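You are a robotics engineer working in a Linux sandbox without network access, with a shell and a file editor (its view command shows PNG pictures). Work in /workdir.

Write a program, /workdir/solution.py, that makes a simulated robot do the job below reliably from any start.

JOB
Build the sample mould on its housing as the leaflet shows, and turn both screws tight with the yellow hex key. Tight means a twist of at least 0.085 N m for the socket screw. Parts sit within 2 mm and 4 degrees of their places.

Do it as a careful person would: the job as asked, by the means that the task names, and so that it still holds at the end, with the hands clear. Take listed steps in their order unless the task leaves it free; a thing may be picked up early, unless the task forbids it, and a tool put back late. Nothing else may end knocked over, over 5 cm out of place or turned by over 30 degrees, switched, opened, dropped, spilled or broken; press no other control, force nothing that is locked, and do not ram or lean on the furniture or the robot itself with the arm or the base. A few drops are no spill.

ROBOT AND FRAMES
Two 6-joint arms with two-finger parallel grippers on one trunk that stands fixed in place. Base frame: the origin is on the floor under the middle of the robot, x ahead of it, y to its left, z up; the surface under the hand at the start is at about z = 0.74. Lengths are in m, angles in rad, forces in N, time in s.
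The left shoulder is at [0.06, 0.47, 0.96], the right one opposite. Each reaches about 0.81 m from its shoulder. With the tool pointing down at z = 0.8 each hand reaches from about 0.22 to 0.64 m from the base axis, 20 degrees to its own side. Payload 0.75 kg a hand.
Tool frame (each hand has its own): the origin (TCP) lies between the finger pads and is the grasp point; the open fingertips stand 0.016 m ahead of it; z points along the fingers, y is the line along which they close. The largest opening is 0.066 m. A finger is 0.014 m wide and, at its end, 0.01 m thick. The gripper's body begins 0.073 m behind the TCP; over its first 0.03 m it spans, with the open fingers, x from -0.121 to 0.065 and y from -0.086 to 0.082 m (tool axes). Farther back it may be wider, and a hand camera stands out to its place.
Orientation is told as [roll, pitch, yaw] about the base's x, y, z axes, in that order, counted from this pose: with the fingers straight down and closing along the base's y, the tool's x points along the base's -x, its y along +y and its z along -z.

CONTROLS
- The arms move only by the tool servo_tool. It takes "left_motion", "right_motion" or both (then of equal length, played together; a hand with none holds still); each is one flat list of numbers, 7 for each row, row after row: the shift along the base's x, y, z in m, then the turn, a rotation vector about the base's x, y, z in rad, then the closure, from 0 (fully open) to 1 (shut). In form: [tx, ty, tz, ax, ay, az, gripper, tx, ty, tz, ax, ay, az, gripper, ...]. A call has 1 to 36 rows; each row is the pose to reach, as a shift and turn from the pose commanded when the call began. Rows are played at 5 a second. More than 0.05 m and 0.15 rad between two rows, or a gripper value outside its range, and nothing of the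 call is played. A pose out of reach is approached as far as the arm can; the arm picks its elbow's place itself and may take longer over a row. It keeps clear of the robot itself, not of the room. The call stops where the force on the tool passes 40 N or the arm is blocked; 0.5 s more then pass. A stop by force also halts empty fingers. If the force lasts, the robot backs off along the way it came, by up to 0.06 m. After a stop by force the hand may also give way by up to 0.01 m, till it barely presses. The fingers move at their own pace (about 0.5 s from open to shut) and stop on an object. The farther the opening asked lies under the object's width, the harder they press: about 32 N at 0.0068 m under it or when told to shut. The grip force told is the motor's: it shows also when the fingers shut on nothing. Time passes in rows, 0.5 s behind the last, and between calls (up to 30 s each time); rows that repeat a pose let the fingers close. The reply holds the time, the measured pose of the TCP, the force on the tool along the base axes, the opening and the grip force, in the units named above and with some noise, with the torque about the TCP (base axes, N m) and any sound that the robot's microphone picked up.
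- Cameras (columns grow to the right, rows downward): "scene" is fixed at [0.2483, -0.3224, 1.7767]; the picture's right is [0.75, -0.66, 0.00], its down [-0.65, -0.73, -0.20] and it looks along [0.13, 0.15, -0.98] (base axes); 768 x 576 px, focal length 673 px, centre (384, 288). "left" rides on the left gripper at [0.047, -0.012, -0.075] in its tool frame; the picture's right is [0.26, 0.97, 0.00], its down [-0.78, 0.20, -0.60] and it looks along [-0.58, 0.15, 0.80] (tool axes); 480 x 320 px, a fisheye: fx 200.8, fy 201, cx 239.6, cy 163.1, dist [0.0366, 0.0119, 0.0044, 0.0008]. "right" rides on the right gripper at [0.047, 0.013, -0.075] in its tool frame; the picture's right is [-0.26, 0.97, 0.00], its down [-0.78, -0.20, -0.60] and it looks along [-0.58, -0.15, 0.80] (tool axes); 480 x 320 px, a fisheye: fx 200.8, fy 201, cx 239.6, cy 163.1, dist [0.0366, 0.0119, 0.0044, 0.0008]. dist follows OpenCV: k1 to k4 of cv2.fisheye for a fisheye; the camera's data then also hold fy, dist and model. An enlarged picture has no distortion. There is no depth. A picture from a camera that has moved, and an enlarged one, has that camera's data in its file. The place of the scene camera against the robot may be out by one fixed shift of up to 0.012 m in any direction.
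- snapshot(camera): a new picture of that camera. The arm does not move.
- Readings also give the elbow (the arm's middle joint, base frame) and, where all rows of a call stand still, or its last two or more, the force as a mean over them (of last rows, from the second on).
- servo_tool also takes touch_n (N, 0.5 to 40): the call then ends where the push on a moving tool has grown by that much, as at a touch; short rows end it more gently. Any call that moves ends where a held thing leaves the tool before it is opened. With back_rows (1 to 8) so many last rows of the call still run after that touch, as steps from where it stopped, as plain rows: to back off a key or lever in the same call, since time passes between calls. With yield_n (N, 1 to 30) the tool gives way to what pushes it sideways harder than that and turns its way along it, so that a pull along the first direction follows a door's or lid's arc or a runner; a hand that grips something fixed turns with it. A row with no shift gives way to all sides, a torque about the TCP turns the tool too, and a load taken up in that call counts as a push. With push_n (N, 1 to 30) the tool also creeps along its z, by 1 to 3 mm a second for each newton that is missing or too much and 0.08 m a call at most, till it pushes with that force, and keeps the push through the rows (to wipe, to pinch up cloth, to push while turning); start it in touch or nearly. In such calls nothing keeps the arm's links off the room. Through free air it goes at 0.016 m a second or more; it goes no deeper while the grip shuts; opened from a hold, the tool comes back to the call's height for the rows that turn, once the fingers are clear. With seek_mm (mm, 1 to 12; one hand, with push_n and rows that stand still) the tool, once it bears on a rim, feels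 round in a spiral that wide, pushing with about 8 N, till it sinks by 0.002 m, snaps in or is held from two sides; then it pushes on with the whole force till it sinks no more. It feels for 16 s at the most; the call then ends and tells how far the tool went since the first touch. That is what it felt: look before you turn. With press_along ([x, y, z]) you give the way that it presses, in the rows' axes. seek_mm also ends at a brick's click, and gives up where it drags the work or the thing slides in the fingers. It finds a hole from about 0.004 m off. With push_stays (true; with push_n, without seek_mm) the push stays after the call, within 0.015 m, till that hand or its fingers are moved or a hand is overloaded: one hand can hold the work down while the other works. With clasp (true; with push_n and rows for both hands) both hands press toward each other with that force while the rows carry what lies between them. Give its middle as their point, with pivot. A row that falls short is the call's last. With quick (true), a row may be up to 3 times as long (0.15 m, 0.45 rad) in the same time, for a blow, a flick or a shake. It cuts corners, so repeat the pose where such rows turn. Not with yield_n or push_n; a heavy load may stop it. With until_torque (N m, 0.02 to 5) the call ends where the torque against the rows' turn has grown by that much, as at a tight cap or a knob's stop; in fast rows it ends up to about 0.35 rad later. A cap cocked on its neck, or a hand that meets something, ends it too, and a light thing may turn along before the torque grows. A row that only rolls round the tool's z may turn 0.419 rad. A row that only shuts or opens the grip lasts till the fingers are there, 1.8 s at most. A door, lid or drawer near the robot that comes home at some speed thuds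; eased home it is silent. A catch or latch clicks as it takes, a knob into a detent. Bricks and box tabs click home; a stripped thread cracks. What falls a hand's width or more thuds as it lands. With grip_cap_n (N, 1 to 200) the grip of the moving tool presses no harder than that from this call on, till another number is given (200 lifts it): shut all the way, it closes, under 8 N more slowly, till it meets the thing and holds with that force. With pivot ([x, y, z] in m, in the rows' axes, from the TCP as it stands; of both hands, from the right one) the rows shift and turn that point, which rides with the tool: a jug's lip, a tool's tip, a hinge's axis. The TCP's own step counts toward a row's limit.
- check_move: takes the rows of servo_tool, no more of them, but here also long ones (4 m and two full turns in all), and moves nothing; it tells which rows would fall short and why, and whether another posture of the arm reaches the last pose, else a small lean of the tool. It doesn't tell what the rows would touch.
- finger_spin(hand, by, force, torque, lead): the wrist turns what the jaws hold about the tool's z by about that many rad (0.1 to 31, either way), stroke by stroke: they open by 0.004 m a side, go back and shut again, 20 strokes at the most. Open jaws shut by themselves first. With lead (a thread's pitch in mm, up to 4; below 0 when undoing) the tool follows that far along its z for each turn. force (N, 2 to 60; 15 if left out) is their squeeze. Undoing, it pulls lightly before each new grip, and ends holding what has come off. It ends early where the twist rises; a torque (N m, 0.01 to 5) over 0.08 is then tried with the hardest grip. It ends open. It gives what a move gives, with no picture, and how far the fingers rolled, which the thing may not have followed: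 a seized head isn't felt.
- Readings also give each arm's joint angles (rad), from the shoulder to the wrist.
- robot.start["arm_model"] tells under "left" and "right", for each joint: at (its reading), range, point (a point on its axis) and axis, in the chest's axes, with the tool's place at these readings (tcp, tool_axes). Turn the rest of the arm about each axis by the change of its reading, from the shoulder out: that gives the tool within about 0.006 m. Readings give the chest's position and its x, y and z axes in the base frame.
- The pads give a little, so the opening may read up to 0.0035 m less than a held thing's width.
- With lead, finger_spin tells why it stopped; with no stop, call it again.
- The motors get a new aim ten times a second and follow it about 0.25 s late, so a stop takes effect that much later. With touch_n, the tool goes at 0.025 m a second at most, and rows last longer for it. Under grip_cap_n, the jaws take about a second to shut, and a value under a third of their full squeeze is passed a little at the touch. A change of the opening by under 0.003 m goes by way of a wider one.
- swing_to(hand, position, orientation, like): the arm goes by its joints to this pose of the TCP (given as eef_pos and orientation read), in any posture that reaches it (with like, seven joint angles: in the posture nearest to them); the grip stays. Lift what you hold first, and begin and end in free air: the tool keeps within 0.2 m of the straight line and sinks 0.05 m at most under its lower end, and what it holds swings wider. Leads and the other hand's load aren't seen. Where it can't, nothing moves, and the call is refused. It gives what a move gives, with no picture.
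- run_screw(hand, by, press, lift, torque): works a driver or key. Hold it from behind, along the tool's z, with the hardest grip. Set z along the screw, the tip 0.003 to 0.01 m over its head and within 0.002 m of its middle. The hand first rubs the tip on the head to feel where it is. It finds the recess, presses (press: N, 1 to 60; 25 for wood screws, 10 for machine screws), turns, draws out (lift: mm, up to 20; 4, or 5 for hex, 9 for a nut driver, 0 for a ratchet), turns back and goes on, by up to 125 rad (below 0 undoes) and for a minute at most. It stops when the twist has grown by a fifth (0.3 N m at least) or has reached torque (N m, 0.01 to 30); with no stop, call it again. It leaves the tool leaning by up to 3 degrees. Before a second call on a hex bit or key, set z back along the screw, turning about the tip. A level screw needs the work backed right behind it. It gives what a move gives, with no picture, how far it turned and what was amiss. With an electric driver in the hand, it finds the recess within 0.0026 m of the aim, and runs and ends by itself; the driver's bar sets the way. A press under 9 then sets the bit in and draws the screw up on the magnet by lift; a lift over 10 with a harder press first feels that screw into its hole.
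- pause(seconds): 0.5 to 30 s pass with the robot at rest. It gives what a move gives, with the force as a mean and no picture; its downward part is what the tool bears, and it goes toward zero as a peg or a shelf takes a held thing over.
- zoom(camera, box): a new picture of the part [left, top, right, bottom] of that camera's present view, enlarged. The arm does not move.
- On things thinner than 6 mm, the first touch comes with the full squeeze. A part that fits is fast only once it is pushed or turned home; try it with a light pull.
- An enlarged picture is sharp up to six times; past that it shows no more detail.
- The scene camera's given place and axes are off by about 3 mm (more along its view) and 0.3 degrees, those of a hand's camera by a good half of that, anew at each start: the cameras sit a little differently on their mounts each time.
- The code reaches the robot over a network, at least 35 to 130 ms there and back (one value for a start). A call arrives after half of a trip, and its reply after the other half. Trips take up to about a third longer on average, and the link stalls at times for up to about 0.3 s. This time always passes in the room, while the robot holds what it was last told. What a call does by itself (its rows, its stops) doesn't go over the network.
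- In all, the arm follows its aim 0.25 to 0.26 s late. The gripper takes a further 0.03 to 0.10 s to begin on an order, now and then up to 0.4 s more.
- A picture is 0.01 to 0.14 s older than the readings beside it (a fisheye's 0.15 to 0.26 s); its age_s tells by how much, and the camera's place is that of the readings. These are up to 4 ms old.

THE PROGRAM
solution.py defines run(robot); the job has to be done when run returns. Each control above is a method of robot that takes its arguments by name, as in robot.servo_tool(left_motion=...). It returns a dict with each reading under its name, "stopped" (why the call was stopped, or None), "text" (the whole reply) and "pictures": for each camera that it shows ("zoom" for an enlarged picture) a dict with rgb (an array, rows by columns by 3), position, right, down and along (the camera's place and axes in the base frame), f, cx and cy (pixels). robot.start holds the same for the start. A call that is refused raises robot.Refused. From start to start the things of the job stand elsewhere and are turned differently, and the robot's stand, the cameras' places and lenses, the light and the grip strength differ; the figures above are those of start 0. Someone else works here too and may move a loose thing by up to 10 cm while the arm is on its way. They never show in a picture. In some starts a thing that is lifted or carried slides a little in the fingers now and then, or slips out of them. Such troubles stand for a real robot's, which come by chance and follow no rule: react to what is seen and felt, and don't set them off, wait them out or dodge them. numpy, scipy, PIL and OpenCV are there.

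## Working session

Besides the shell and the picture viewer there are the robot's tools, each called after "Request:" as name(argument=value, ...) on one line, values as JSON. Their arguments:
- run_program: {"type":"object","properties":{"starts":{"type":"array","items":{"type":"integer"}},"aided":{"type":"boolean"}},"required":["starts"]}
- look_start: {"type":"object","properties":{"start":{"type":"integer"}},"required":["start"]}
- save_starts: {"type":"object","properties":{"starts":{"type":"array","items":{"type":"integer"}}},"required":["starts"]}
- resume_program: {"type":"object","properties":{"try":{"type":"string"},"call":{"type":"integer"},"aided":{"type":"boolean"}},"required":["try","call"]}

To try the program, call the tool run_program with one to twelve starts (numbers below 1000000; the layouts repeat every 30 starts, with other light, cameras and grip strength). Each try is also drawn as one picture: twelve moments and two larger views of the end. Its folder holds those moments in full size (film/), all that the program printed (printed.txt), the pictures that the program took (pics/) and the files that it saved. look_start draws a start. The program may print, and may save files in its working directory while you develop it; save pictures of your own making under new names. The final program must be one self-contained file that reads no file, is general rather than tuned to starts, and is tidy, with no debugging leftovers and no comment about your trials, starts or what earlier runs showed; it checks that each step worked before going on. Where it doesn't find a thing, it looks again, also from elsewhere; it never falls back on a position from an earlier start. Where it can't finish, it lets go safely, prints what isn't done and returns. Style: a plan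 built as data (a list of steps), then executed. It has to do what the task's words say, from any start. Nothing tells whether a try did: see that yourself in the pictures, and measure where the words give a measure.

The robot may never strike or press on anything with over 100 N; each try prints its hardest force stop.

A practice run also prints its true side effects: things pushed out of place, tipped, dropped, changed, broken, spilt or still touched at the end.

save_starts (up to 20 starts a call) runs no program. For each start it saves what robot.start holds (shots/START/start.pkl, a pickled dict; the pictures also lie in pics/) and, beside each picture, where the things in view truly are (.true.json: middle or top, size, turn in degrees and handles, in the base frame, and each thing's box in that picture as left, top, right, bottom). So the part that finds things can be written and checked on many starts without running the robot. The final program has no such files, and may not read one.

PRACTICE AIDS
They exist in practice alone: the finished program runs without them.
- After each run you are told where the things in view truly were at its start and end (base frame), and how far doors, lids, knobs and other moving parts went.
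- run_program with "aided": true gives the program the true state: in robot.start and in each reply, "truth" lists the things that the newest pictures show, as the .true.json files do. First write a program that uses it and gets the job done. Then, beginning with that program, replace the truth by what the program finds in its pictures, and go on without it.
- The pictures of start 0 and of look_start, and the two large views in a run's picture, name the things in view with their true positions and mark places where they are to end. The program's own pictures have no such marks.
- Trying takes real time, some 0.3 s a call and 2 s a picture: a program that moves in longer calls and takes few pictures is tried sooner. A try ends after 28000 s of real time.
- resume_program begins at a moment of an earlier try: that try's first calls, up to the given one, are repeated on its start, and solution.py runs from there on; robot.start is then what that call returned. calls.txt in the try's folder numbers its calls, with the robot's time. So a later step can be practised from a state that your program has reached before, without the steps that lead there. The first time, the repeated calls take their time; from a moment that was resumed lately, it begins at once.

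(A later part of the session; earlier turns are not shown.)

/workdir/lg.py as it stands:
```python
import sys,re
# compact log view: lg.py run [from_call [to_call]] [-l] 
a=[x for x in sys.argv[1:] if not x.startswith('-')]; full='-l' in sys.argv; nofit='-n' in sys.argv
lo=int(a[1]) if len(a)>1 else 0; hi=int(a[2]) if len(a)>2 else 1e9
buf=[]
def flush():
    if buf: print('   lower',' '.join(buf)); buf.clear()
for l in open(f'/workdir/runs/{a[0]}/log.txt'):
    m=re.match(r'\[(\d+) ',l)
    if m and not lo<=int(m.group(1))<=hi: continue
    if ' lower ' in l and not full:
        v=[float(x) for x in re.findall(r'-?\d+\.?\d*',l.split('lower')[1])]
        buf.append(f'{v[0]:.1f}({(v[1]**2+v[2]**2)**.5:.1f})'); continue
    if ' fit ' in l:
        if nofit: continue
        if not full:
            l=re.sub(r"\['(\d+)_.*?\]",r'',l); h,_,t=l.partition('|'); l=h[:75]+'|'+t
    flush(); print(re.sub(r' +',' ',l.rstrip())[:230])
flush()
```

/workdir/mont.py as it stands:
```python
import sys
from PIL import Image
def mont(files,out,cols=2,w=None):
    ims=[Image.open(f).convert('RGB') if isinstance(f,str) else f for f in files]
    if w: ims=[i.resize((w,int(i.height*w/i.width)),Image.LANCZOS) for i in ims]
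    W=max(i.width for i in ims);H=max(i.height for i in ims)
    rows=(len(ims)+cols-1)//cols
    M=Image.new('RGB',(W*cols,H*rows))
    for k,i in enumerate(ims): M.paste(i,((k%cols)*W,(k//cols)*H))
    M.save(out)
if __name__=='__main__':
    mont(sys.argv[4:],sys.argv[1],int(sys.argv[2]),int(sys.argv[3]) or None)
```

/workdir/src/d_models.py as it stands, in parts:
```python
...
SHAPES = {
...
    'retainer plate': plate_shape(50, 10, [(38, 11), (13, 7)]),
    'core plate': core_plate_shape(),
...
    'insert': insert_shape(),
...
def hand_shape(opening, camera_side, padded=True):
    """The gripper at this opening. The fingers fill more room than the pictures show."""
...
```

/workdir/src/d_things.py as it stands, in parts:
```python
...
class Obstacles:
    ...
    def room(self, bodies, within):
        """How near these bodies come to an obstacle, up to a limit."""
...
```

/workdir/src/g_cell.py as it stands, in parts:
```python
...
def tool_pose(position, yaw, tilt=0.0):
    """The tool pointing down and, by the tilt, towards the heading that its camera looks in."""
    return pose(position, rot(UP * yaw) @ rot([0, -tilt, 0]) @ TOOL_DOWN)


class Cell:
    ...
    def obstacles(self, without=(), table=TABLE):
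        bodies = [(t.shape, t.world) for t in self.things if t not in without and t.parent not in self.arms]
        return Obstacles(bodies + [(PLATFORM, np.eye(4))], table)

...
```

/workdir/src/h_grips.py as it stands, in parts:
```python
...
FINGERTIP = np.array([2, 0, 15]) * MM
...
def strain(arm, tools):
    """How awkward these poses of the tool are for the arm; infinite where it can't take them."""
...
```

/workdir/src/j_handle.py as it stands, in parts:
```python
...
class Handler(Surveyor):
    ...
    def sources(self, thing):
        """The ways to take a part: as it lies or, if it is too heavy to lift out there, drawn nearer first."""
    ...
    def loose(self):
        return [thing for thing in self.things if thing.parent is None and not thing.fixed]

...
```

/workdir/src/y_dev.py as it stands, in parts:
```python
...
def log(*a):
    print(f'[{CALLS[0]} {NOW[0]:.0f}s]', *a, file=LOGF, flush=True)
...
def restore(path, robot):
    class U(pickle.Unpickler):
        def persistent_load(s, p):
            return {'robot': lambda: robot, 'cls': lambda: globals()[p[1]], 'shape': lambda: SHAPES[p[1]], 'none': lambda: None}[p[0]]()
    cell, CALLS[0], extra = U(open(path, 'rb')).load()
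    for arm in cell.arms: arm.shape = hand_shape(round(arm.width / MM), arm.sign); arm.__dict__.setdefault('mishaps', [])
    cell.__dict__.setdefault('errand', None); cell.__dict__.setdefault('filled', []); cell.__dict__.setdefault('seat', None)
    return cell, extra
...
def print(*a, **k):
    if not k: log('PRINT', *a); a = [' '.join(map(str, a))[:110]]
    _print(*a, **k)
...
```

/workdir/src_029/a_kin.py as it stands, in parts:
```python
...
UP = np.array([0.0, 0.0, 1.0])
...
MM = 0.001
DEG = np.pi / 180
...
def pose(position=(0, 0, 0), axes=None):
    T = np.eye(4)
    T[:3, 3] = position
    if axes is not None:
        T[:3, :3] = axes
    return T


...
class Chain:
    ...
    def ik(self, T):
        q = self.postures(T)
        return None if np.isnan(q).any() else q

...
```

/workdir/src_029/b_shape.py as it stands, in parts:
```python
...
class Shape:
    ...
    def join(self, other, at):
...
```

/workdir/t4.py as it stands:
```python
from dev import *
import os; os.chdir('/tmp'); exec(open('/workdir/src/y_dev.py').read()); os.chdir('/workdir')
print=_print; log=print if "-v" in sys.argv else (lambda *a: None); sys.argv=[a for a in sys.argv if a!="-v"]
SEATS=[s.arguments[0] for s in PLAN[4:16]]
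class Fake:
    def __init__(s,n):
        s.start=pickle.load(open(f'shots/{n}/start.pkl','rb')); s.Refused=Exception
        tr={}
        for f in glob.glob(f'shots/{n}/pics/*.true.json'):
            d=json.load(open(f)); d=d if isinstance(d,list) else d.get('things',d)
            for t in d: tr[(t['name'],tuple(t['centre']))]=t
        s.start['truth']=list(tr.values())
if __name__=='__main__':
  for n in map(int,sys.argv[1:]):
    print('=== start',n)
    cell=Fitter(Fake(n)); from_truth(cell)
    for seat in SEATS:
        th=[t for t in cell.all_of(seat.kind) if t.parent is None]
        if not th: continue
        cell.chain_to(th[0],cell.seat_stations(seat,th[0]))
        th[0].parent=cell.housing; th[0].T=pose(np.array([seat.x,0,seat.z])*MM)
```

```bash
cd /workdir; python3 lg.py 032_start23 240 323 -n | cut -c1-330; for s in 20 22 24; do echo == $s; grep -n "reconsider\|Trouble\|chain retainer" runs/032_start$s/log.txt | sed 's/np.float64//g' | cut -c1-230 | grep -i "retainer" | head -24; done
```

```text
[246 393s] room 0.0
   lower 29.6(1.6) 29.7(1.6) 28.1(1.3) 27.1(0.9) 26.5(0.5) 25.0(0.1) 23.2(0.6) 21.1(0.4) 21.1(0.7) 21.0(0.8) 20.9(1.0) 20.8(1.4)
[259 406s] grip right 13.0 -> 13.3 [ 0. 0.59 0.31 0.16 -0. 0.12]
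[265 408s] seated pin [ 0.37 -0.66 0.2 -0.07 -0.2 -0. ]
[265 408s] CHECKPOINT 6 265
[265 408s] ##### mount the retainer plate cpu=139
[265 408s] chain retainer plate cpu=3.2 left G[-31.0, -0.0, 20.0] [0.53, -0.1] dir[0.55, -0.54, -0.64] op64 -> [0.36, -0.0] dir[-0.0, -0.77, -0.64] op64 ; right G[-2.0, 0.0, 20.0] [0.36, -0.0] dir[0.0, 0.34, -0.94] op64 -> [0.45, 
[269 418s] reconsider retainer plate [(231, np.float64(0.93), 0), (231, np.float64(0.93), 0), (227, np.float64(0.93), 180)]
[280 429s] grip left 41.0 -> 49.6 [-0.04 0.11 0.19 0.18 -0.08 0.1 ]
[297 449s] grip left 64.0 -> 63.5 [-0.01 0.16 0. 0.1 0.18 0.01]
[302 452s] chain retainer plate cpu=0.9 right G[-2.0, 0.0, 20.0] [0.36, -0.0] dir[-0.0, 0.34, -0.94] op64 -> [0.45, -0.25] dir[0.0, 0.34, -0.94] op57
[307 471s] reconsider retainer plate [(260, np.float64(0.96), 0), (260, np.float64(0.96), 0), (265, np.float64(0.96), 180)]
[307 471s] chain retainer plate cpu=0.0 none
[307 471s] right retainer plate [-0. -0. -1.] cpu=1.4 left G[6.0, 0.0, -9.0] [0.36, -0.0] dir[0.0, -0.34, -0.94] op64 -> [0.36, 0.2] dir[-0.47, -0.81, -0.34] op64 (np.float64(14.5), 'roll', 0, 'to', array([1., 0., 0.]))
[313 492s] reconsider retainer plate [(221, np.float64(0.96), 180), (222, np.float64(0.96), 180), (219, np.float64(0.96), 0)]
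[323 501s] grip left 41.0 -> 49.9 [-0.22 0.59 -0.21 0.17 0.06 0.09]
== 20
165:[289 381s] chain retainer plate cpu=0.3 right G[-6.0, 0.0, 20.0] [0.34, 0.1] dir[-0.13, 0.63, -0.77] op64 -> [0.51, -0.25] dir[-0.0, 0.64, -0.77] op57
169:[294 398s] reconsider retainer plate [(226, (0.92), 0), (226, (0.92), 0), (231, (0.92), 180)]
171:[294 398s] chain retainer plate cpu=0.0 none
176:[298 404s] reconsider retainer plate [(222, (0.91), 180), (222, (0.91), 180), (222, (0.91), 0)]
194:[335 443s] reconsider retainer plate [(237, (0.9), 90), (237, (0.9), 90), (233, (0.9), 90)]
196:[335 443s] chain retainer plate cpu=0.3 right G[-6.0, 0.0, 20.0] [0.32, -0.3] dir[-0.01, -0.77, -0.64] op64 -> [0.51, -0.25] dir[-0.0, 0.64, -0.77] op57
201:[343 457s] reconsider retainer plate [(243, (0.9), 90), (242, (0.9), 90), (246, (0.9), 90)]
203:[343 457s] PRINT Trouble mount the retainer plate the right hand cannot reach that far
205:[364 468s] chain retainer plate cpu=0.1 right G[-7.0, 0.0, 20.0] [0.32, -0.29] dir[0.01, 0.64, -0.77] op64 -> [0.51, -0.25] dir[-0.0, 0.76, -0.65] op57
210:[370 480s] reconsider retainer plate [(199, (0.87), 90), (199, (0.87), 90), (201, (0.87), 90)]
== 22
188:[291 471s] chain retainer plate cpu=1.7 right G[-24.0, 0.0, 19.0] [0.33, 0.04] dir[0.17, -0.04, -0.98] op64 -> [0.4, -0.2] dir[0.0, 0.17, -0.98] op57
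192:[298 490s] reconsider retainer plate [(246, (0.93), 0), (246, (0.93), 0), (250, (0.93), 180)]
194:[298 490s] chain retainer plate cpu=0.0 none
199:[304 511s] reconsider retainer plate [(196, (0.93), 180), (196, (0.93), 180), (194, (0.93), 0)]
217:[344 553s] reconsider retainer plate [(130, (0.92), 90), (130, (0.92), 90), (120, (0.92), 90)]
219:[344 553s] chain retainer plate cpu=1.6 left G[-7.0, 0.0, 20.0] [0.45, 0.25] dir[0.0, 0.64, -0.77] op64 -> [0.32, 0.1] dir[-0.0, -0.77, -0.64] op64 ; right G[-4.0, 0.0, 20.0] [0.32, 0.1] dir[0.0, 0.5, -0.87] op64 -> [0.4, -0.2
224:[350 567s] reconsider retainer plate [(221, (0.93), 90), (221, (0.93), 90), (223, (0.93), 90)]
239:[386 606s] chain retainer plate cpu=0.5 right G[-4.0, 0.0, 20.0] [0.31, 0.1] dir[0.0, 0.5, -0.87] op64 -> [0.4, -0.2] dir[0.0, -0.5, -0.87] op57
243:[392 626s] reconsider retainer plate [(257, (0.96), 0), (257, (0.96), 0), (263, (0.96), 180)]
245:[392 626s] chain retainer plate cpu=0.0 none
250:[398 647s] reconsider retainer plate [(226, (0.97), 180), (227, (0.97), 180), (223, (0.97), 0)]
268:[432 683s] reconsider retainer plate [(151, (0.93), 90), (151, (0.93), 90), (144, (0.93), 90)]
270:[432 683s] chain retainer plate cpu=2.0 left G[-31.0, -0.0, 20.0] [0.49, 0.25] dir[-0.56, -0.32, -0.77] op64 -> [0.32, 0.1] dir[-0.0, -0.77, -0.64] op64 ; right G[-4.0, 0.0, 20.0] [0.32, 0.1] dir[0.0, 0.5, -0.87] op64 -> [0.4,
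275:[437 695s] reconsider retainer plate [(190, (0.92), 90), (191, (0.92), 90), (191, (0.92), 90)]
290:[481 742s] chain retainer plate cpu=0.6 right G[-4.0, 0.0, 20.0] [0.31, 0.1] dir[0.0, 0.5, -0.87] op64 -> [0.4, -0.2] dir[0.0, -0.5, -0.87] op57
294:[487 762s] reconsider retainer plate [(255, (0.96), 0), (255, (0.96), 0), (260, (0.96), 180)]
296:[487 762s] chain retainer plate cpu=0.0 none
301:[493 783s] reconsider retainer plate [(226, (0.97), 180), (226, (0.97), 180), (223, (0.97), 0)]
319:[530 821s] reconsider retainer plate [(151, (0.93), 90), (151, (0.93), 90), (144, (0.93), 90)]
321:[530 821s] chain retainer plate cpu=2.1 left G[-7.0, 0.0, 20.0] [0.49, 0.25] dir[-0.56, -0.32, -0.77] op64 -> [0.32, 0.1] dir[-0.0, -0.77, -0.64] op64 ; right G[-4.0, 0.0, 20.0] [0.32, 0.1] dir[0.0, 0.5, -0.87] op64 -> [0.4, -
326:[538 836s] reconsider retainer plate [(205, (0.93), 90), (205, (0.93), 90), (209, (0.93), 90)]
328:[538 836s] PRINT Trouble mount the retainer plate the left hand cannot reach that far
330:[558 845s] chain retainer plate cpu=2.5 left G[6.0, 0.0, 19.0] [0.5, 0.25] dir[0.81, 0.47, -0.34] op64 -> [0.32, 0.1] dir[0.0, 0.34, -0.94] op64 ; right G[-4.0, 0.0, 20.0] [0.32, 0.1] dir[0.0, 0.5, -0.87] op64 -> [0.4, -0.2] d
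335:[565 861s] reconsider retainer plate [(146, (0.93), 90), (146, (0.93), 90), (150, (0.92), 90)]
== 24
185:[306 499s] chain retainer plate cpu=1.1 right G[-2.0, 0.0, 20.0] [0.36, 0.01] dir[0.34, 0.05, -0.94] op64 -> [0.45, -0.2] dir[-0.0, 0.34, -0.94] op57
189:[311 516s] reconsider retainer plate [(258, (0.96), 0), (258, (0.96), 0), (265, (0.96), 180)]
191:[311 516s] chain retainer plate cpu=0.0 none
196:[317 539s] reconsider retainer plate [(235, (0.92), 180), (234, (0.92), 180), (231, (0.92), 0)]
214:[351 575s] reconsider retainer plate [(262, (0.94), 90), (263, (0.94), 90), (261, (0.94), 90)]
216:[351 575s] chain retainer plate cpu=2.7 left G[6.0, 0.0, 19.0] [0.36, 0.24] dir[-0.47, -0.81, -0.34] op64 -> [0.36, -0.0] dir[-0.0, -0.34, -0.94] op64 ; right G[0.0, 0.0, 19.0] [0.36, -0.0] dir[0.0, 0.17, -0.98] op64 -> [0.45,
221:[360 591s] reconsider retainer plate [(140, (0.91), 90), (140, (0.91), 90), (145, (0.91), 90)]
223:[360 591s] PRINT Trouble mount the retainer plate the left hand cannot reach that far
225:[381 604s] chain retainer plate cpu=2.5 left G[7.0, 0.0, 18.0] [0.36, 0.26] dir[0.43, 0.75, -0.5] op64 -> [0.4, -0.0] dir[-0.0, -0.5, -0.87] op64 ; right G[-2.0, 0.0, 20.0] [0.4, -0.0] dir[0.0, 0.34, -0.94] op64 -> [0.45, -0.2
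230:[388 619s] reconsider retainer plate [(168, (0.91), 90), (168, (0.91), 90), (174, (0.91), 90)]
232:[388 619s] PRINT Trouble mount the retainer plate the left hand cannot reach that far
234:[410 630s] chain retainer plate cpu=2.3 left G[-7.0, 0.0, 20.0] [0.36, 0.25] dir[-0.32, -0.56, -0.76] op64 -> [0.4, -0.0] dir[-0.0, -0.77, -0.64] op64 ; right G[-2.0, 0.0, 20.0] [0.4, -0.0] dir[0.0, 0.34, -0.94] op64 -> [0.45,
239:[416 644s] reconsider retainer plate [(217, (0.93), 90), (218, (0.93), 90), (219, (0.93), 90)]
254:[452 683s] chain retainer plate cpu=0.7 right G[-2.0, 0.0, 20.0] [0.41, -0.0] dir[-0.0, 0.34, -0.94] op64 -> [0.45, -0.2] dir[-0.0, 0.34, -0.94] op57
258:[457 703s] reconsider retainer plate [(256, (0.96), 0), (256, (0.96), 0), (259, (0.96), 180)]
260:[457 703s] chain retainer plate cpu=0.0 none
265:[462 724s] reconsider retainer plate [(223, (0.96), 180), (223, (0.96), 180), (219, (0.96), 0)]
283:[500 766s] reconsider retainer plate [(145, (0.92), 90), (145, (0.92), 90), (139, (0.92), 90)]
285:[500 766s] chain retainer plate cpu=0.4 right G[-6.0, 0.0, 20.0] [0.36, 0.2] dir[0.38, 0.66, -0.64] op64 -> [0.45, -0.2] dir[-0.0, 0.64, -0.77] op57
290:[511 793s] reconsider retainer plate [(257, (0.95), 90), (256, (0.95), 90), (258, (0.95), 90)]
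```

```bash
cd /workdir; cat src/d_models.py; ls runs/032_start23/ov | sed -n 60,90p | tr '\n' ' '
```

```text
# ---------------------------------------------------------------- the things of the job, in mm

TABLE = 0.74


def plate_shape(half_length, height, holes, pits=()):
    shape = Shape().block((-half_length, half_length), (-25, 25), (0, height))
    for (x, diameter), z in [*product(holes, (0, height)), *product(pits, (height,))]:
        for side in {x, -x}:
            shape.ring(side, 0, z, diameter)
    return shape


def core_plate_shape():
    shape = Shape().block((-70, 70), (-25, 25), (0, 20), filled=False)
    shape.block((-23.5, 23.5), (-16.5, 16.5), (12, 20), filled=False)
    shape.solid(box_corners((-70, 70), (-25, 25), (0, 12)))
    for side in (-1, 1):
        shape.solid(box_corners((side * 23.5, side * 70), (-25, 25), (0, 20)))
        shape.solid(box_corners((-70, 70), (side * 16.5, side * 25), (0, 20)))
        shape.ring(side * 38, 0, 20, 11).ring(side * 13, 0, 12, 7).ring(side * 38, 0, 0, 11).ring(side * 13, 0, 0, 7)
    return shape


def insert_shape():
    shape = Shape().block((-23, 23), (-16, 16), (0, 16))
    for side in (-1, 1):
        shape.rectangle((side * 6, side * 20), (-11, 11), 16).ring(side * 13, 0, 14.5, 7).ring(side * 13, 0, 0, 7)
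    shape.solids = [Solid(box_corners((-23, 23), (-16, 16), (0, 14.4)) * MM)]
    for side in (-1, 1):
        shape.solid(box_corners((-23, 23), (side * 11, side * 16), (0, 16)))
        shape.solid(box_corners((side * 20, side * 23), (-16, 16), (0, 16)))
    return shape


def bush_shape():
    shape = Shape().rod(0, 0, (0, 11.5), 12).block((-27, 27), (-13, 13), (11.5, 19.2)).rod(0, 0, (19.2, 25.7), 18)
    for x, z in product((-18, 18), (11.5, 19.2)):
        shape.ring(x, 0, z, 7.4)
    return shape


def housing_shape():
    shape = Shape().block((-99.7, 99.7), (-44.6, 44.6), (0, 15.7))
    for side in (-1, 1):
        shape.block((side * 52.3, side * 69.9), (-24.7, 24.7), (15.7, 66))
        shape.rod(side * 38, 0, (15.7, 99.5), 9.8, rims=(True, False))
        shape.rod(side * 38, 0, (99.5, 103.7), 9.8, top=5.5, rims=(False, True))
        for y in (-36, 36):
            shape.ring(side * 91, y, 18, 4).ring(side * 91, y, 17, 8)
    return shape


def pin_rack_shape():
    shape = Shape().block((-70, 70), (-16, 16), (0, 11.9))
    for x in (16, 58):
        shape.rod(x, 0, (11.9, 23), 8.7)
    return shape.ring(-55, 0, 11.9, 11).ring(-18, 0, 11.9, 11)


def screw_rack_shape():
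    shape = Shape().block((-85, 85), (-16, 16), (0, 19.9))
    return shape.ring(-45, 0, 19.9, 13).ring(20, 0, 19.9, 7).ring(65, 0, 19.9, 7)


def leaflet_shape():
    def on_page(across, up):
        return across, -97 + 0.5 * up, 1 + 0.866 * up

    shape = Shape(20).outline([on_page(-208.5, 3), on_page(208.5, 3), on_page(208.5, 302), on_page(-208.5, 302)])
    for across in (-199.5, -100, 0, 100, 199.5):
        shape.outline([on_page(across, 10), on_page(across, 271)], closed=False)
    for up in (10, 97, 184, 271):
        shape.outline([on_page(-199.5, up), on_page(199.5, up)], closed=False)
    return shape.solid([corner for x in (-210, 210) for corner in (on_page(x, 0), on_page(x, 305), (x, 97, 0))])


SHAPES = {
    'ejector plate': plate_shape(50, 10, [(38, 11)], [(13, 11)]),
    'retainer plate': plate_shape(50, 10, [(38, 11), (13, 7)]),
    'core plate': core_plate_shape(),
    'cavity plate': plate_shape(70, 20, [(38, 11)], [(18, 6.5), (0, 13)]),
    'insert': insert_shape(),
    'bush': bush_shape(),
    'pin': Shape().rod(0, 0, (0, 5), 10).rod(0, 0, (5, 70.3), 6, rims=(True, False)).ring(0, 0, 71, 4.6),
    'spring': Shape().rod(0, 0, (0, 29), 19.6).ring(0, 0, 29, 11.7).ring(0, 0, 0, 11.7),
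    'screw': Shape().rod(0, 0, (0, 14), 5.8, rims=(True, False)).rod(0, 0, (14, 19.7), 10).ring(0, 0, 20, 6.3),
    'key': Shape().rod(0, 0, (0, 84), 5.4, rims=(True, False)).lump((0, 0, 94), (36, 8, 10), 4),
    'housing': housing_shape(),
    'pin rack': pin_rack_shape(),
    'screw rack': screw_rack_shape(),
    'leaflet': leaflet_shape(),
    'key stand': Shape().block((-18, 18), (-18, 18), (0, 45)).ring(0, 0, 45, 7.4),
}

# The parts that may tumble into any attitude, and the height at which their outline is much the same either way up.
BLOCKS = {'ejector plate': 5, 'retainer plate': 5, 'core plate': 10, 'cavity plate': 10, 'insert': 8, 'bush': 15.35}
WEIGHTS = {'core plate': 3.3, 'cavity plate': 3.3, 'ejector plate': 1.2, 'retainer plate': 1.2, 'insert': 0.6}

FINGER_SECTIONS = [(15, -2, 8.5, 0, 2.5), (-35, -22, 26, 4, 24), (-52, -25, 31, 5, 27), (-73, -22, 27, 6, 27)]
FINGER_EDGES = [[(7.5, -0.17, 15), (-0.9, -0.17, 15)], [(-2.5, 0.15, 12.2), (-15.7, 3.84, -20)],
                [(8.4, 4, 13), (13.05, 13.56, -10)]]
PAD = ((-7, 7), (0, 10), (-73, 16))
HAND_BLOCKS = [((-20, 24), (-82, 82), (-105, -73)), ((-38, 32), (-82, 82), (-112, -90)),
               ((-40, 20), (-22, 22), (-140, -100)), ((-121, -62), (-26, 26), (-142, -93)),
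               ((-70, -35), (-20, 20), (-138, -110)), ((-33, 33), (-33, 33), (-230, -135))]


@lru_cache(None)
def hand_shape(opening, camera_side, padded=True):
    """The gripper at this opening. The fingers fill more room than the pictures show."""
    shape = Shape(5)
    for side in (-1, 1):
        shape.solid([(x, side * (opening / 2 + y), z) for z, back, front, inner, outer in FINGER_SECTIONS
                     for x in (back, front) for y in (inner, outer)])
        if padded:
            shape.solid((box_corners(*PAD) + [0, opening / 2, 0]) * [1, side, 1])
    for block in HAND_BLOCKS:
        shape.solid(box_corners(*block))
    return shape.solid(box_corners((22, 65), (-14 * camera_side - 12, -14 * camera_side + 12), (-95, -71)))


def fingertip_shape(opening):
    shape = Shape()
    for side, edge in product((-1, 1), FINGER_EDGES):
        shape.outline((np.array(edge) + [0, opening / 2, 0]) * [1, side, 1], closed=False)
    return shape


PLATFORM = Shape(30).solid(box_corners((-300, 193), (-610, 610), (700, 846)))
LINK_SHAPE = Shape(30).solid(box_corners((-45, 45), (-45, 45), (-20, 300)))
0319_l.jpg 0328_l.jpg 0332_l.jpg 0337_l.jpg 0347_l.jpg 0359_r.jpg 0380_scan.jpg 0386_l.jpg 0407_scan.jpg 0413_r.jpg 0434_scan.jpg 0440_l.jpg 0488_l.jpg 0498_l.jpg 0501_l.jpg 0506_l.jpg 0515_l.jpg 0521_r.jpg 0527_l.jpg 0533_l.jpg 0543_l.jpg 0546_l.jpg 0551_l.jpg 0561_l.jpg 0568_l.jpg 0589_scan.jpg 0596_l.jpg 0618_scan.jpg 0626_l.jpg 0646_scan.jpg 0652_l.jpg 
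```

```bash
cd /workdir; cat > /tmp/q.py <<'EOF'
import re,glob,collections
D=collections.defaultdict(list)
for f in sorted(glob.glob('runs/032_*/log.txt')):
    for l in open(f):
        m=re.match(r'\[(\d+) .*reconsider (.*?) (\[.*)',l)
        if m and 'retainer' not in l:
            v=eval(m[3].replace('np.float64','')); d=v[2][0]-max(v[0][0],v[1][0])
            D[m[2]].append(f"{f[14:-8]}@{m[1]}:{d:+d}/{v[0][0]}t{v[0][2]}"+(f"W{v[0][1]}>{v[1][1]}t{v[1][2]}" if v[1][1]>v[0][1]+.05 else ''))
for k,v in D.items(): print(k,' '.join(v))
EOF
python3 /tmp/q.py; sed -n 1,192p src/b_shape.py | grep -n "def edge_points" -A32
```

```text
ejector plate 20@44:-36/198t0 21@82:-29/206t0 22@69:-46/240t0 22@110:-39/241t0 23@65:-41/203t0 24@79:-46/209t0 24@121:-38/245t0 901@44:-36/231t0 906@45:-38/205t0 906@86:-39/244t0 906@137:-45/202t0 906@191:+39/174t32 906@195:-40/218t148 906@258:-40/216t152 906@345:-22/91t180 906@391:-6/-25t71 913@133:-43/204t0 913@179:-43/239t0 913@221:-44/203t0 913@261:-34/240t0 913@306:-40/199t0 913@379:+25/-126t73W0.14>0.34t82 913@430:+40/147t23 913@434:-39/214t157 913@481:-41/182t157 913@529:-30/217t0
insert 20@641:-64/139t0 21@644:-71/139t0 22@1255:-73/166t0 24@850:-60/152t0
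core plate 21@564:-73/163t0 22@1128:-124/228t0 22@1188:-106/257t0 24@726:-93/257t0 24@776:-119/269t0
cavity plate 21@703:-37/187t0 22@1316:-53/192t0 24@912:-55/203t0
bush 21@787:+17/-85t34W0.17>0.26t11 21@815:+2/-66t34W0.23>0.32t7 21@857:-25/143t55 22@1379:-22/104t0 24@970:-23/143t0 901@103:-51/126t0 906@301:-39/139t54
136:    def edge_points(self, eye, step):
137-        """Points on the edges as seen from the eye, their directions and the number of each one's edge."""
138-        lines = list(self.lines)
139-        for (low, r_low), (high, r_high) in self.flanks:
140-            away = max(norm((eye - low)[:2]), 1e-9)
141-            height = (eye - low)[2] / (high - low)[2]
142-            cosine = (r_low + (r_high - r_low) * height) / away
143-            if abs(cosine) < 0.9:
144-                for side in (-1, 1):
145-                    out = heading(np.arctan2(eye[1] - low[1], eye[0] - low[0]) + side * np.arccos(cosine))
146-                    lines.append((low + r_low * out, high + r_high * out))
147-        for corners in self.lumps:
148-            ahead = unit(corners.mean(0) - eye)
149-            across = (corners - eye) @ np.linalg.svd(ahead[None])[2][1:].T
150-            loop = corners[ConvexHull(across / np.maximum((corners - eye) @ ahead, MM)[:, None]).vertices]
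151-            lines += list(zip(loop, np.roll(loop, -1, 0)))
152-        points, directions = [], []
153-        for a, b in lines:
154-            count = int(np.clip(norm(b - a) / step, 1, 80))
155-            points.append(a + (np.arange(count)[:, None] + 0.5) / count * (b - a))
156-            directions.append(np.tile(unit(b - a), (count, 1)))
157-        for middle, radius in self.rings:
158-            count = 2 * int(np.clip(2 * np.pi * radius / step, 5, 24))
159-            angles = np.arange(count) * 2 * np.pi / count
160-            cos, sin, zero = np.cos(angles), np.sin(angles), np.zeros(count)
161-            points.append(middle + radius * np.c_[cos, sin, zero])
162-            directions.append(np.c_[-sin, cos, zero])
163-        numbers = np.repeat(np.arange(len(points)), [len(p) for p in points])
164-        return np.vstack(points), np.vstack(directions), numbers
165-
166-
167-class Node:
168-    """A pose, relative to a parent if there is one."""
```

```bash
cd /workdir; python3 lg.py 032_start20 600 690 | sed 's/np.float64//g' | cut -c1-260
```

```text
[604 759s] fit Q=0.74 cpu=0.4 spring:0.74/295 |
[604 759s] fit Q=0.75 cpu=0.4 spring:0.75/294 |
[604 759s] fit Q=0.79 cpu=1.0 housing:0.78/988 retaine:0.90/284 ejector:0.|
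[604 759s] room 0.0
   lower 107.5(1.1) 108.1(0.3) 108.1(1.9) 104.8(1.0) 103.8(0.8) 103.2(0.5) 100.8(0.2) 92.7(0.7) 83.3(0.5) 75.4(0.6) 67.4(0.6) 59.1(0.4) 51.2(0.6) 42.5(0.4) 41.6(0.9) 41.5(0.8) 41.3(0.8) 36.8(0.4) 36.7(0.9) 36.7(0.9) 36.7(1.0) 36.6(1.1)
[627 781s] grip right 26.6 -> 26.9 [-0.11 0.11 0.3 -0. 0.11 0.02]
[637 787s] fit Q=0.80 cpu=1.9 housing:0.75/1171 retaine:0.90/356 ejector:0| spring[0.6, -0.9, 0.0, -0.6, -0.2, 0.0]
[637 787s] seated spring [ 0.62 -0.87 0.03 -0.56 -0.24 0. ]
[637 787s] CHECKPOINT 9 637
[637 787s] ##### mount the core plate cpu=204
[637 787s] chain core plate cpu=2.2 none
[641 816s] fit Q=0.79 cpu=0.3 insert:0.79/390 | insert[0.3, 0.7, 0.0, -0.0, 0.0, -0.3] right[-0.2, -0.2, 0.7, -0.2, 0.1, 0.0]
[641 816s] fit Q=0.79 cpu=0.2 insert:0.79/390 | insert[0.2, 0.9, 0.6, -0.2, 0.5, -0.4]
[641 816s] fit Q=0.69 cpu=0.2 insert:0.69/313 | insert[-0.1, -0.1, -0.2, -0.1, 0.7, -0.2]
[641 816s] reconsider insert [(139, (0.79), 0), (140, (0.79), 1), (76, (0.69), 180)]
[641 816s] fit Q=0.77 cpu=0.2 housing:0.71/107 core pl:0.67/37 insert:0.77| insert[-0.7, 0.5, 0.0, -0.1, 0.0, 0.1] right[-0.0, -1.1, 0.5, -0.1, -0.4, -0.3]
[648 822s] fit Q=0.77 cpu=0.4 housing:0.78/80 core pl:0.62/38 insert:0.77/|
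[658 832s] grip right 37.0 -> 45.7 [ 1.07 0.51 1.51 0.03 -0.31 0.07]
[664 836s] fit Q=0.71 cpu=0.2 insert:0.71/428 |
[664 836s] fit Q=0.71 cpu=0.2 insert:0.71/428 |
[664 836s] fit Q=0.71 cpu=0.3 housing:0.68/142 core pl:0.52/9 insert:0.71/| right[-0.1, 0.1, -1.8, 0.4, 0.1, -0.2]
[667 853s] PRINT Trouble mount the core plate the insert has left the right hand
[667 853s] CHECKPOINT trouble667 667
[668 854s] STOPPED swing_to stopped (right hand): the held thing left the tool; the commanded pose is now the measured one
[668 854s] PRINT Trouble mount the core plate the right hand was stopped: stopped (right hand): the held thing left the tool; the commanded pose is now the measured one
[668 854s] CHECKPOINT trouble668 668
[686 860s] CHECKPOINT seek686 686
[686 860s] seek insert False [0.79 0.79 0.79] (array([ 0.315, -0.261, 0.74 ]), 4, 0)
[686 860s] seek insert True [0.76 0.64 0.58] (array([ 0.315, -0.262, 0.741]), 4, 1)
[686 860s] chain core plate cpu=2.4 none
[686 860s] PRINT Trouble mount the core plate no grip leads the core plate to its place
[686 860s] CHECKPOINT trouble686 686
```

```bash
cd /workdir; ls runs/032_start23/pics | grep -i "^\(359\|386\|413\|347\|0359\|0386\|0413\|0347\)" ; python3 mont.py v/a.png 2 700 runs/032_start23/ov/0347_l.jpg runs/032_start23/ov/0359_r.jpg runs/032_start23/ov/0386_l.jpg runs/032_start23/ov/0413_r.jpg
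```

```text
413_zoom.json
413_zoom.png
```

View /workdir/v/a.png

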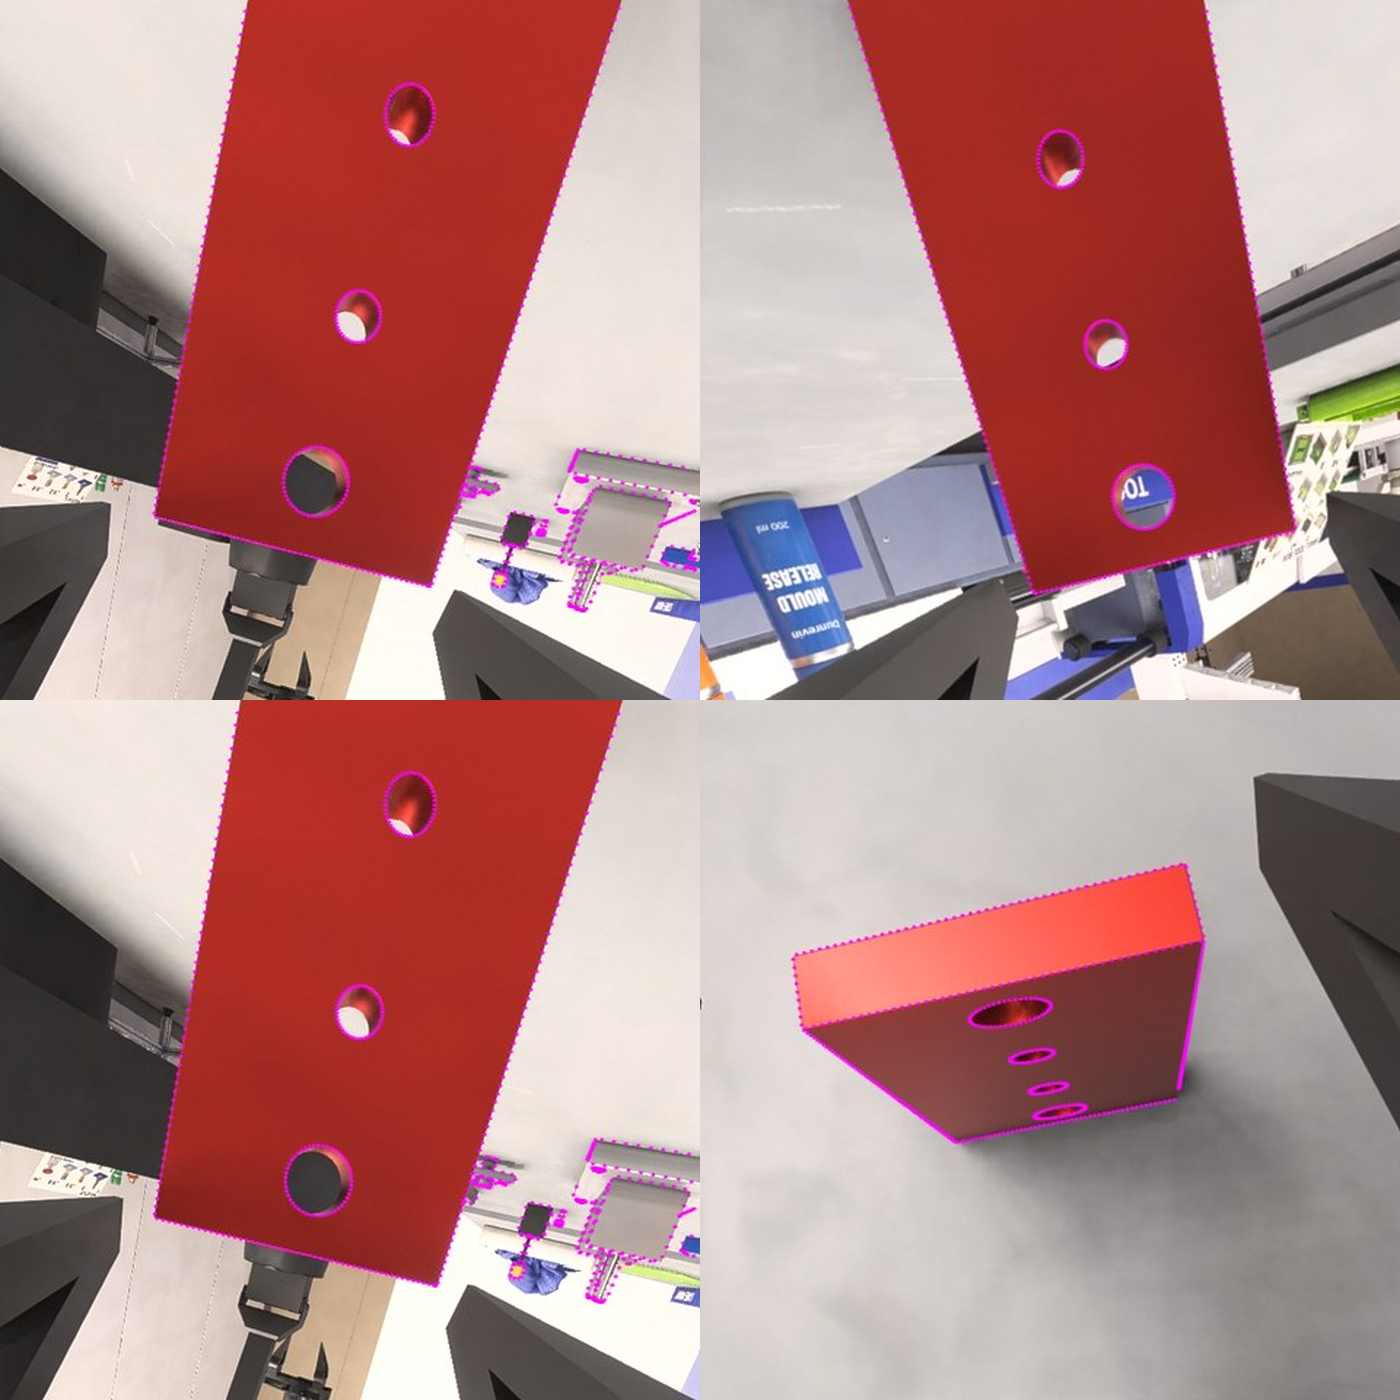

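```bash
cd /workdir; cat s7.py; ls runs/032_start24/ov/*scan* runs/032_start20/ov/*scan* | tr '\n' ' '; python3 mont.py v/a.png 2 900 runs/032_start24/ov/1199_scan.jpg runs/032_start20/ov/0771_scan.jpg
```

```text
from t4 import *
run=sys.argv[1]; kind='ejector plate'; n=sys.argv[2]
cell,e=restore(f'/workdir/runs/{run}/ck_seek{n}.pkl',Fake(0))
for t in cell.things: t.shape=SHAPES[t.kind]
v=View(dict(rgb=e['rgb'],f=e['f'],centre=0,cx=e['centre'][0]+.5,cy=e['centre'][1]+.5),e['node'],cell.screens())
sys.modules["t4"]._seek(cell,v); th=cell.all_of(kind)[0]; print(len(snatches_of(kind)),len(grips_of(kind)),th.middle,[t.kind for t in cell.burdens(th)])
cell.chain_to(th,cell.seat_stations(SEATS[0],th))
for k in range(3):
    if not(th.leans or th.T[2,2]<0): break
    c=cell.hop_to_right(th)
    if not c: break
    h=c[0]; th.T=h.give.T @ inv(h.take.T) @ h.take.station.T
    if abs(th.T[2,2])>.5: th.T=levelled(kind,th.T)
    cell.chain_to(th,cell.seat_stations(SEATS[0],th))
runs/032_start20/ov/0019_scan.jpg runs/032_start20/ov/0364_scan.jpg runs/032_start20/ov/0686_scan.jpg runs/032_start20/ov/0703_scan.jpg runs/032_start20/ov/0720_scan.jpg runs/032_start20/ov/0737_scan.jpg runs/032_start20/ov/0754_scan.jpg runs/032_start20/ov/0771_scan.jpg runs/032_start24/ov/0019_scan.jpg runs/032_start24/ov/0381_scan.jpg runs/032_start24/ov/0410_scan.jpg runs/032_start24/ov/1097_scan.jpg runs/032_start24/ov/1114_scan.jpg runs/032_start24/ov/1131_scan.jpg runs/032_start24/ov/1148_scan.jpg runs/032_start24/ov/1165_scan.jpg runs/032_start24/ov/1182_scan.jpg runs/032_start24/ov/1199_scan.jpg 
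```

View /workdir/v/a.png

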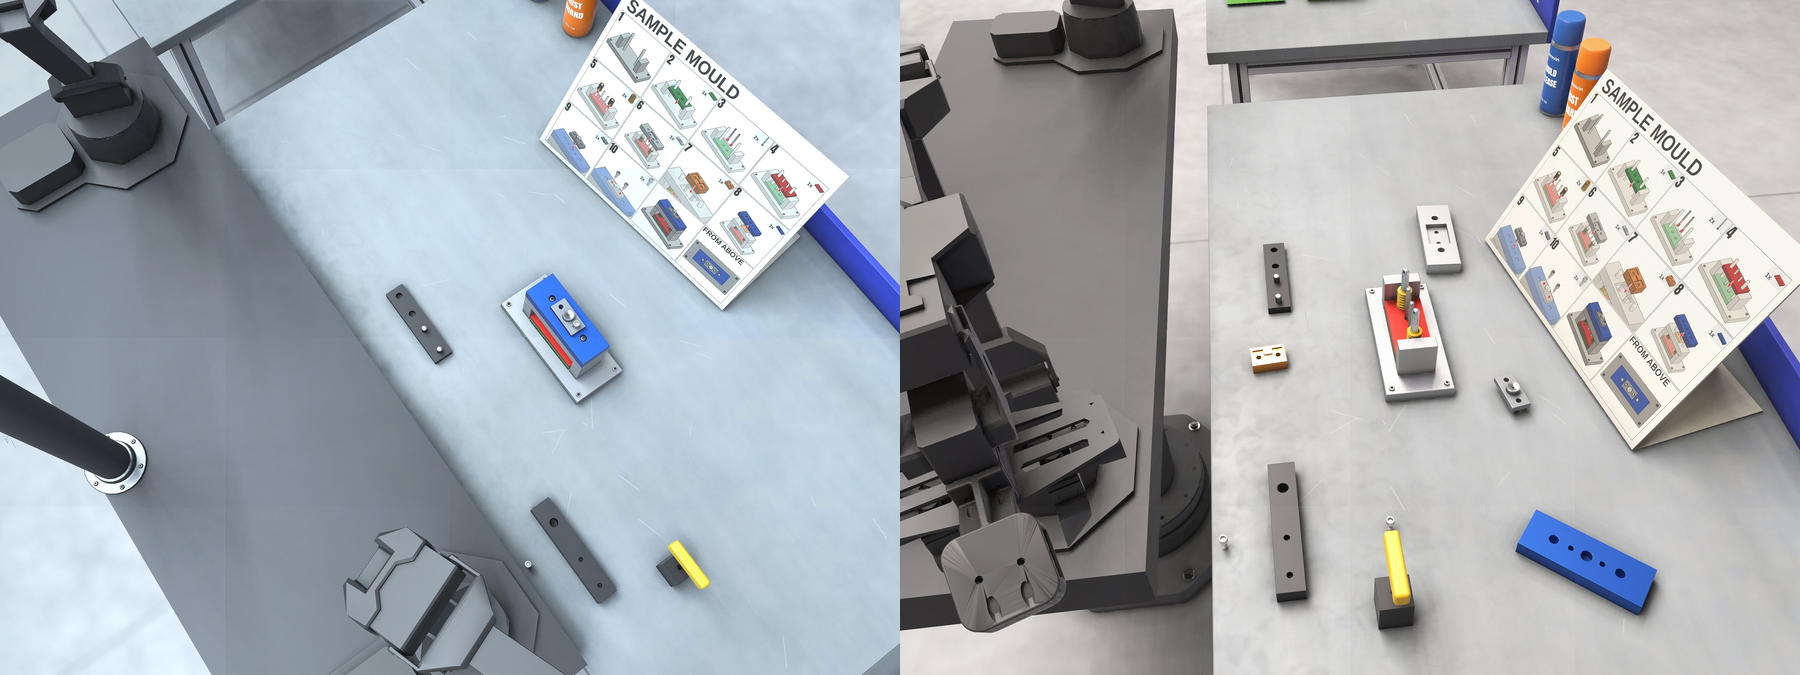

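```bash
cd /workdir; cat > u1.py <<'EOF'
from t4 import *
def ld(run,ck):
    cell,e=restore(f'/workdir/runs/{run}/ck_{ck}.pkl',Fake(0))
    for t in cell.things: t.shape=SHAPES[t.kind]
    return cell
if __name__=='__main__':
  cell=ld('032_start24','trouble1199'); th=[t for t in cell.loose()][0]; print(th.kind,th.middle); arm=cell.arms[1]
  print(arm.chain.limits, arm.chain.hand, arm.chain.upper, arm.chain.fore, arm.chain.crook)
  st=next(cell.sources(th)); print(len(st.grips), np.isfinite(st.least).sum())
  ob=cell.obstacles([th],0)
  for tilt in range(-60,61,10):
    row=[]
    for yaw in range(0,360,30):
        T=tool_pose(th.middle+UP*.003,yaw*DEG,tilt*DEG)@pose(-FINGERTIP); q=arm.chain.ik(T)
        row.append('   --   ' if q is None else f"{ob.room([(hand_shape(17,-1),T)],.02)/MM:3.0f}/{q[4]:.1f}{'*' if np.isfinite(strain(arm,T)) else '!' if arm.chain.room(q)<.03 else ' '}")
    print(f'{tilt:4}',' '.join(row))
EOF
OMP_NUM_THREADS=1 python3 u1.py
```

```text
screw [0.1872 0.1734 0.7446]
[[-3.0543  3.0543]
 [-1.8151  1.2217]
 [ 0.0349  3.1067]
 [-3.0543  3.0543]
 [-1.8326  2.1991]
 [-3.0543  3.0543]] 0.19980850832734823 0.3058382088621369 0.29995017919647915 0.1962537222954032
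187 35
 -60    --       --       --       --       --       --       --    -73/0.9* -73/0.5* -73/0.4* -42/0.8*    --   
 -50    --       --       --       --       --       --       --    -73/0.9* -73/0.3* -62/0.2* -42/0.7*    --   
 -40    --       --       --       --       --       --       --    -72/0.9* -72/0.4* -45/0.3* -40/0.8*    --   
 -30    --       --       --       --       --       --       --    -66/1.0* -66/0.6* -41/0.6* -33/0.9*    --   
 -20    --       --       --       --       --       --       --       --    -55/1.0* -41/0.9* -37/1.2!    --   
 -10    --       --       --       --       --       --       --       --       --       --       --       --   
   0    --       --       --       --       --       --       --       --       --       --       --       --   
  10    --       --       --       --       --       --       --       --       --       --       --       --   
  20    --       --    -55/1.0* -41/1.0* -37/1.2!    --       --       --       --       --       --       --   
  30    --    -63/1.1* -60/0.7* -41/0.6* -33/0.9*    --       --       --       --       --       --       --   
  40    --    -73/0.9* -73/0.4* -45/0.3* -40/0.8*    --       --       --       --       --       --       --   
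  50    --    -73/0.9* -73/0.3* -59/0.2* -42/0.7*    --       --       --       --       --       --       --   
  60    --    -73/0.9* -73/0.5* -73/0.4* -42/0.8*    --       --       --       --       --       --       --   
```

```bash
cd /workdir; grep -h "seek " runs/032_start24/log.txt | grep -v CHECK | cut -c1-170; for s in 20 21 22 23; do echo == $s; grep -h "seek " runs/032_start$s/log.txt | grep -v CHECK | awk -F'[][]' '{split($4,a," "); if (a[1]<0.92 || $2!~/^19 /) print}' | cut -c1-170; done
```

```text
[19 12s] seek leaflet False [1.07 1.07 1.07] (array([ 0.763, -0.085,  0.74 ]), -82, 0)
[19 12s] seek housing False [1.04 1.04 1.04] (array([ 0.454, -0.194,  0.74 ]), 90, 0)
[19 12s] seek pin rack False [1. 1. 1.] (array([ 0.285, -0.044,  0.74 ]), -90, 0)
[19 12s] seek screw rack False [1.01 1.01 1.01] (array([ 0.269, -0.463,  0.74 ]), -90, 0)
[19 12s] seek key stand False [0.94 0.14 0.09] (array([ 0.374, -0.573,  0.74 ]), 90, 0)
[19 12s] seek cavity plate False [1. 1. 1.] (array([ 0.551, -0.317,  0.74 ]), 71, 0)
[19 12s] seek retainer plate False [1.15 1.15 1.15] (array([0.36 , 0.016, 0.74 ]), 8, 0)
[19 12s] seek ejector plate False [1.08 1.08 1.08] (array([0.265, 0.179, 0.74 ]), 69, 0)
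[19 12s] seek core plate False [1.13 1.13 1.13] (array([0.512, 0.099, 0.74 ]), 84, 0)
[19 12s] seek key False [1.09 0.88 0.28] (array([ 0.373, -0.573,  0.744]), 90, 0)
[19 12s] seek insert False [1.01 0.98 0.98] (array([ 0.383, -0.339,  0.74 ]), 67, 0)
[19 12s] seek bush False [1.11 1.11 1.11] (array([ 0.25 , -0.227,  0.74 ]), 94, 0)
[19 12s] seek spring False [1.18 0.75 0.75] (array([ 0.543, -0.107,  0.74 ]), 0, 0)
[19 12s] seek spring False [0.75 0.75 0.74] (array([ 0.341, -0.097,  0.749]), -91, 91)
[19 12s] seek pin False [1.14 0.87 0.62] (array([0.285, 0.01 , 0.744]), 0, 0)
[19 12s] seek pin False [0.87 0.58 0.35] (array([ 0.284, -0.027,  0.744]), 0, 0)
[19 12s] seek screw False [0.77 0.51 0.5 ] (array([ 0.406, -0.592,  0.74 ]), 0, 0)
[19 12s] seek screw False [0.51 0.5  0.48] (array([ 0.283, -0.104,  0.752]), 0, 0)
[43 98s] seek screw False [0.42 0.28 0.05] (array([ 0.478, -0.288,  0.744]), -166, 88)
[46 108s] seek screw False [0.44 0.44 0.44] (array([ 0.266, -0.547,  0.743]), -101, 83)
[49 119s] seek screw False [0.46 0.43 0.43] (array([ 0.284, -0.071,  0.752]), 0, 0)
[53 137s] seek screw False [0.45 0.36 0.35] (array([0.51 , 0.141, 0.752]), 0, 0)
[58 157s] seek screw False [0.34 0.32 0.28] (array([ 0.181, -0.141,  0.742]), 169, 88)
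[61 166s] seek screw False [0.56 0.54 0.53] (array([ 0.161, -0.593,  0.741]), -74, 82)
[64 174s] seek screw False [0.39 0.32 0.27] (array([ 0.164, -0.242,  0.744]), -13, 84)
[69 196s] seek screw False [0.45 0.4  0.4 ] (array([0.19 , 0.024, 0.743]), 52, 87)
[72 205s] seek screw False [0.71 0.55 0.51] (array([0.177, 0.169, 0.742]), -53, 79)
== 20
[19 13s] seek insert False [0.91 0.91 0.91] (array([ 0.601, -0.176,  0.74 ]), 139, 0)
[686 860s] seek insert False [0.79 0.79 0.79] (array([ 0.315, -0.261,  0.74 ]), 4, 0)
[686 860s] seek insert True [0.76 0.64 0.58] (array([ 0.315, -0.262,  0.741]), 4, 1)
== 21
[19 13s] seek bush False [0.71 0.68 0.68] (array([ 0.393, -0.129,  0.743]), -71, 34)
[19 13s] seek spring False [0.9  0.9  0.36] (array([0.421, 0.167, 0.75 ]), 0, 0)
[19 13s] seek screw False [0.88 0.84 0.6 ] (array([ 0.336, -0.008,  0.74 ]), 0, 0)
[19 13s] seek screw False [0.84 0.52 0.45] (array([ 0.402, -0.215,  0.74 ]), 0, 0)
[811 1030s] seek bush False [0.7  0.69 0.64] (array([ 0.386, -0.137,  0.743]), -122, 34)
[811 1030s] seek bush True [0.59 0.58 0.55] (array([ 0.376, -0.096,  0.78 ]), -121, 35)
[833 1072s] seek bush False [0.67 0.64 0.59] (array([ 0.386, -0.141,  0.745]), 5, 53)
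[833 1072s] seek bush True [0.6  0.6  0.56] (array([ 0.378, -0.102,  0.775]), -37, 35)
[850 1072s] seek bush False [0.67 0.6  0.6 ] (array([ 0.386, -0.141,  0.745]), 5, 53)
[850 1072s] seek bush True [0.59 0.59 0.59] (array([ 0.378, -0.102,  0.776]), -121, 35)
[853 1120s] seek bush False [0.69 0.49 0.46] (array([ 0.386, -0.141,  0.744]), 5, 57)
[853 1120s] seek bush True [0.61 0.61 0.61] (array([ 0.389, -0.139,  0.741]), 4, 55)
== 22
[19 12s] seek pin rack False [0.86 0.86 0.43] (array([ 0.221, -0.049,  0.74 ]), -90, 0)
[19 12s] seek screw rack False [0.63 0.31 0.3 ] (array([ 0.208, -0.467,  0.74 ]), -90, 0)
[19 12s] seek ejector plate False [0.86 0.86 0.86] (array([0.224, 0.251, 0.74 ]), 56, 0)
[19 12s] seek pin False [0.84 0.65 0.63] (array([0.221, 0.005, 0.744]), 0, 0)
[19 12s] seek pin False [0.65 0.63 0.6 ] (array([ 0.221, -0.032,  0.752]), 0, 0)
[43 100s] seek screw rack False [ 0.35  0.15 -1.  ] (array([0.181, 0.014, 0.74 ]), -90, 0)
[43 100s] seek pin False [1.03 0.55 0.54] (array([ 0.225, -0.03 ,  0.744]), 0, 0)
[46 111s] seek screw rack False [0.24 0.23 0.17] (array([ 0.181, -0.295,  0.74 ]), -90, 0)
[49 118s] seek screw rack False [0.44 0.41 0.38] (array([ 0.178, -0.156,  0.74 ]), 90, 0)
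[52 125s] seek screw rack False [ 0.16 -1.   -1.  ] (array([ 0.28 , -0.231,  0.74 ]), 0, 0)
[57 144s] seek screw rack False [] None
[61 159s] seek screw rack False [0.76 0.76 0.5 ] (array([ 0.21, -0.47,  0.74]), -90, 0)
[780 1111s] seek retainer plate False [1.17 1.17 1.16] (array([0.287, 0.085, 0.74 ]), 80, 0)
== 23
[19 12s] seek leaflet False [0.9 0.9 0.9] (array([ 0.734, -0.278,  0.74 ]), -79, 0)
[19 12s] seek screw rack False [0.19 0.19 0.19] (array([0.572, 0.074, 0.74 ]), -169, 0)
[19 12s] seek screw False [0.91 0.62 0.61] (array([ 0.397, -0.645,  0.74 ]), 0, 0)
[44 100s] seek screw rack False [-0.04 -1.   -1.  ] None
[47 111s] seek screw rack False [0.16 0.08 0.05] (array([ 0.311, -0.629,  0.74 ]), -32, 0)
[50 119s] seek screw rack False [0.38 0.37 0.37] (array([ 0.171, -0.181,  0.74 ]), 90, 0)
[54 135s] seek screw rack False [-0. -1. -1.] None
[57 142s] seek screw rack False [0.36 0.36 0.35] (array([ 0.181, -0.045,  0.74 ]), 90, 0)
[61 158s] seek screw rack False [1.02 1.02 0.88] (array([ 0.263, -0.524,  0.74 ]), -90, 0)
```

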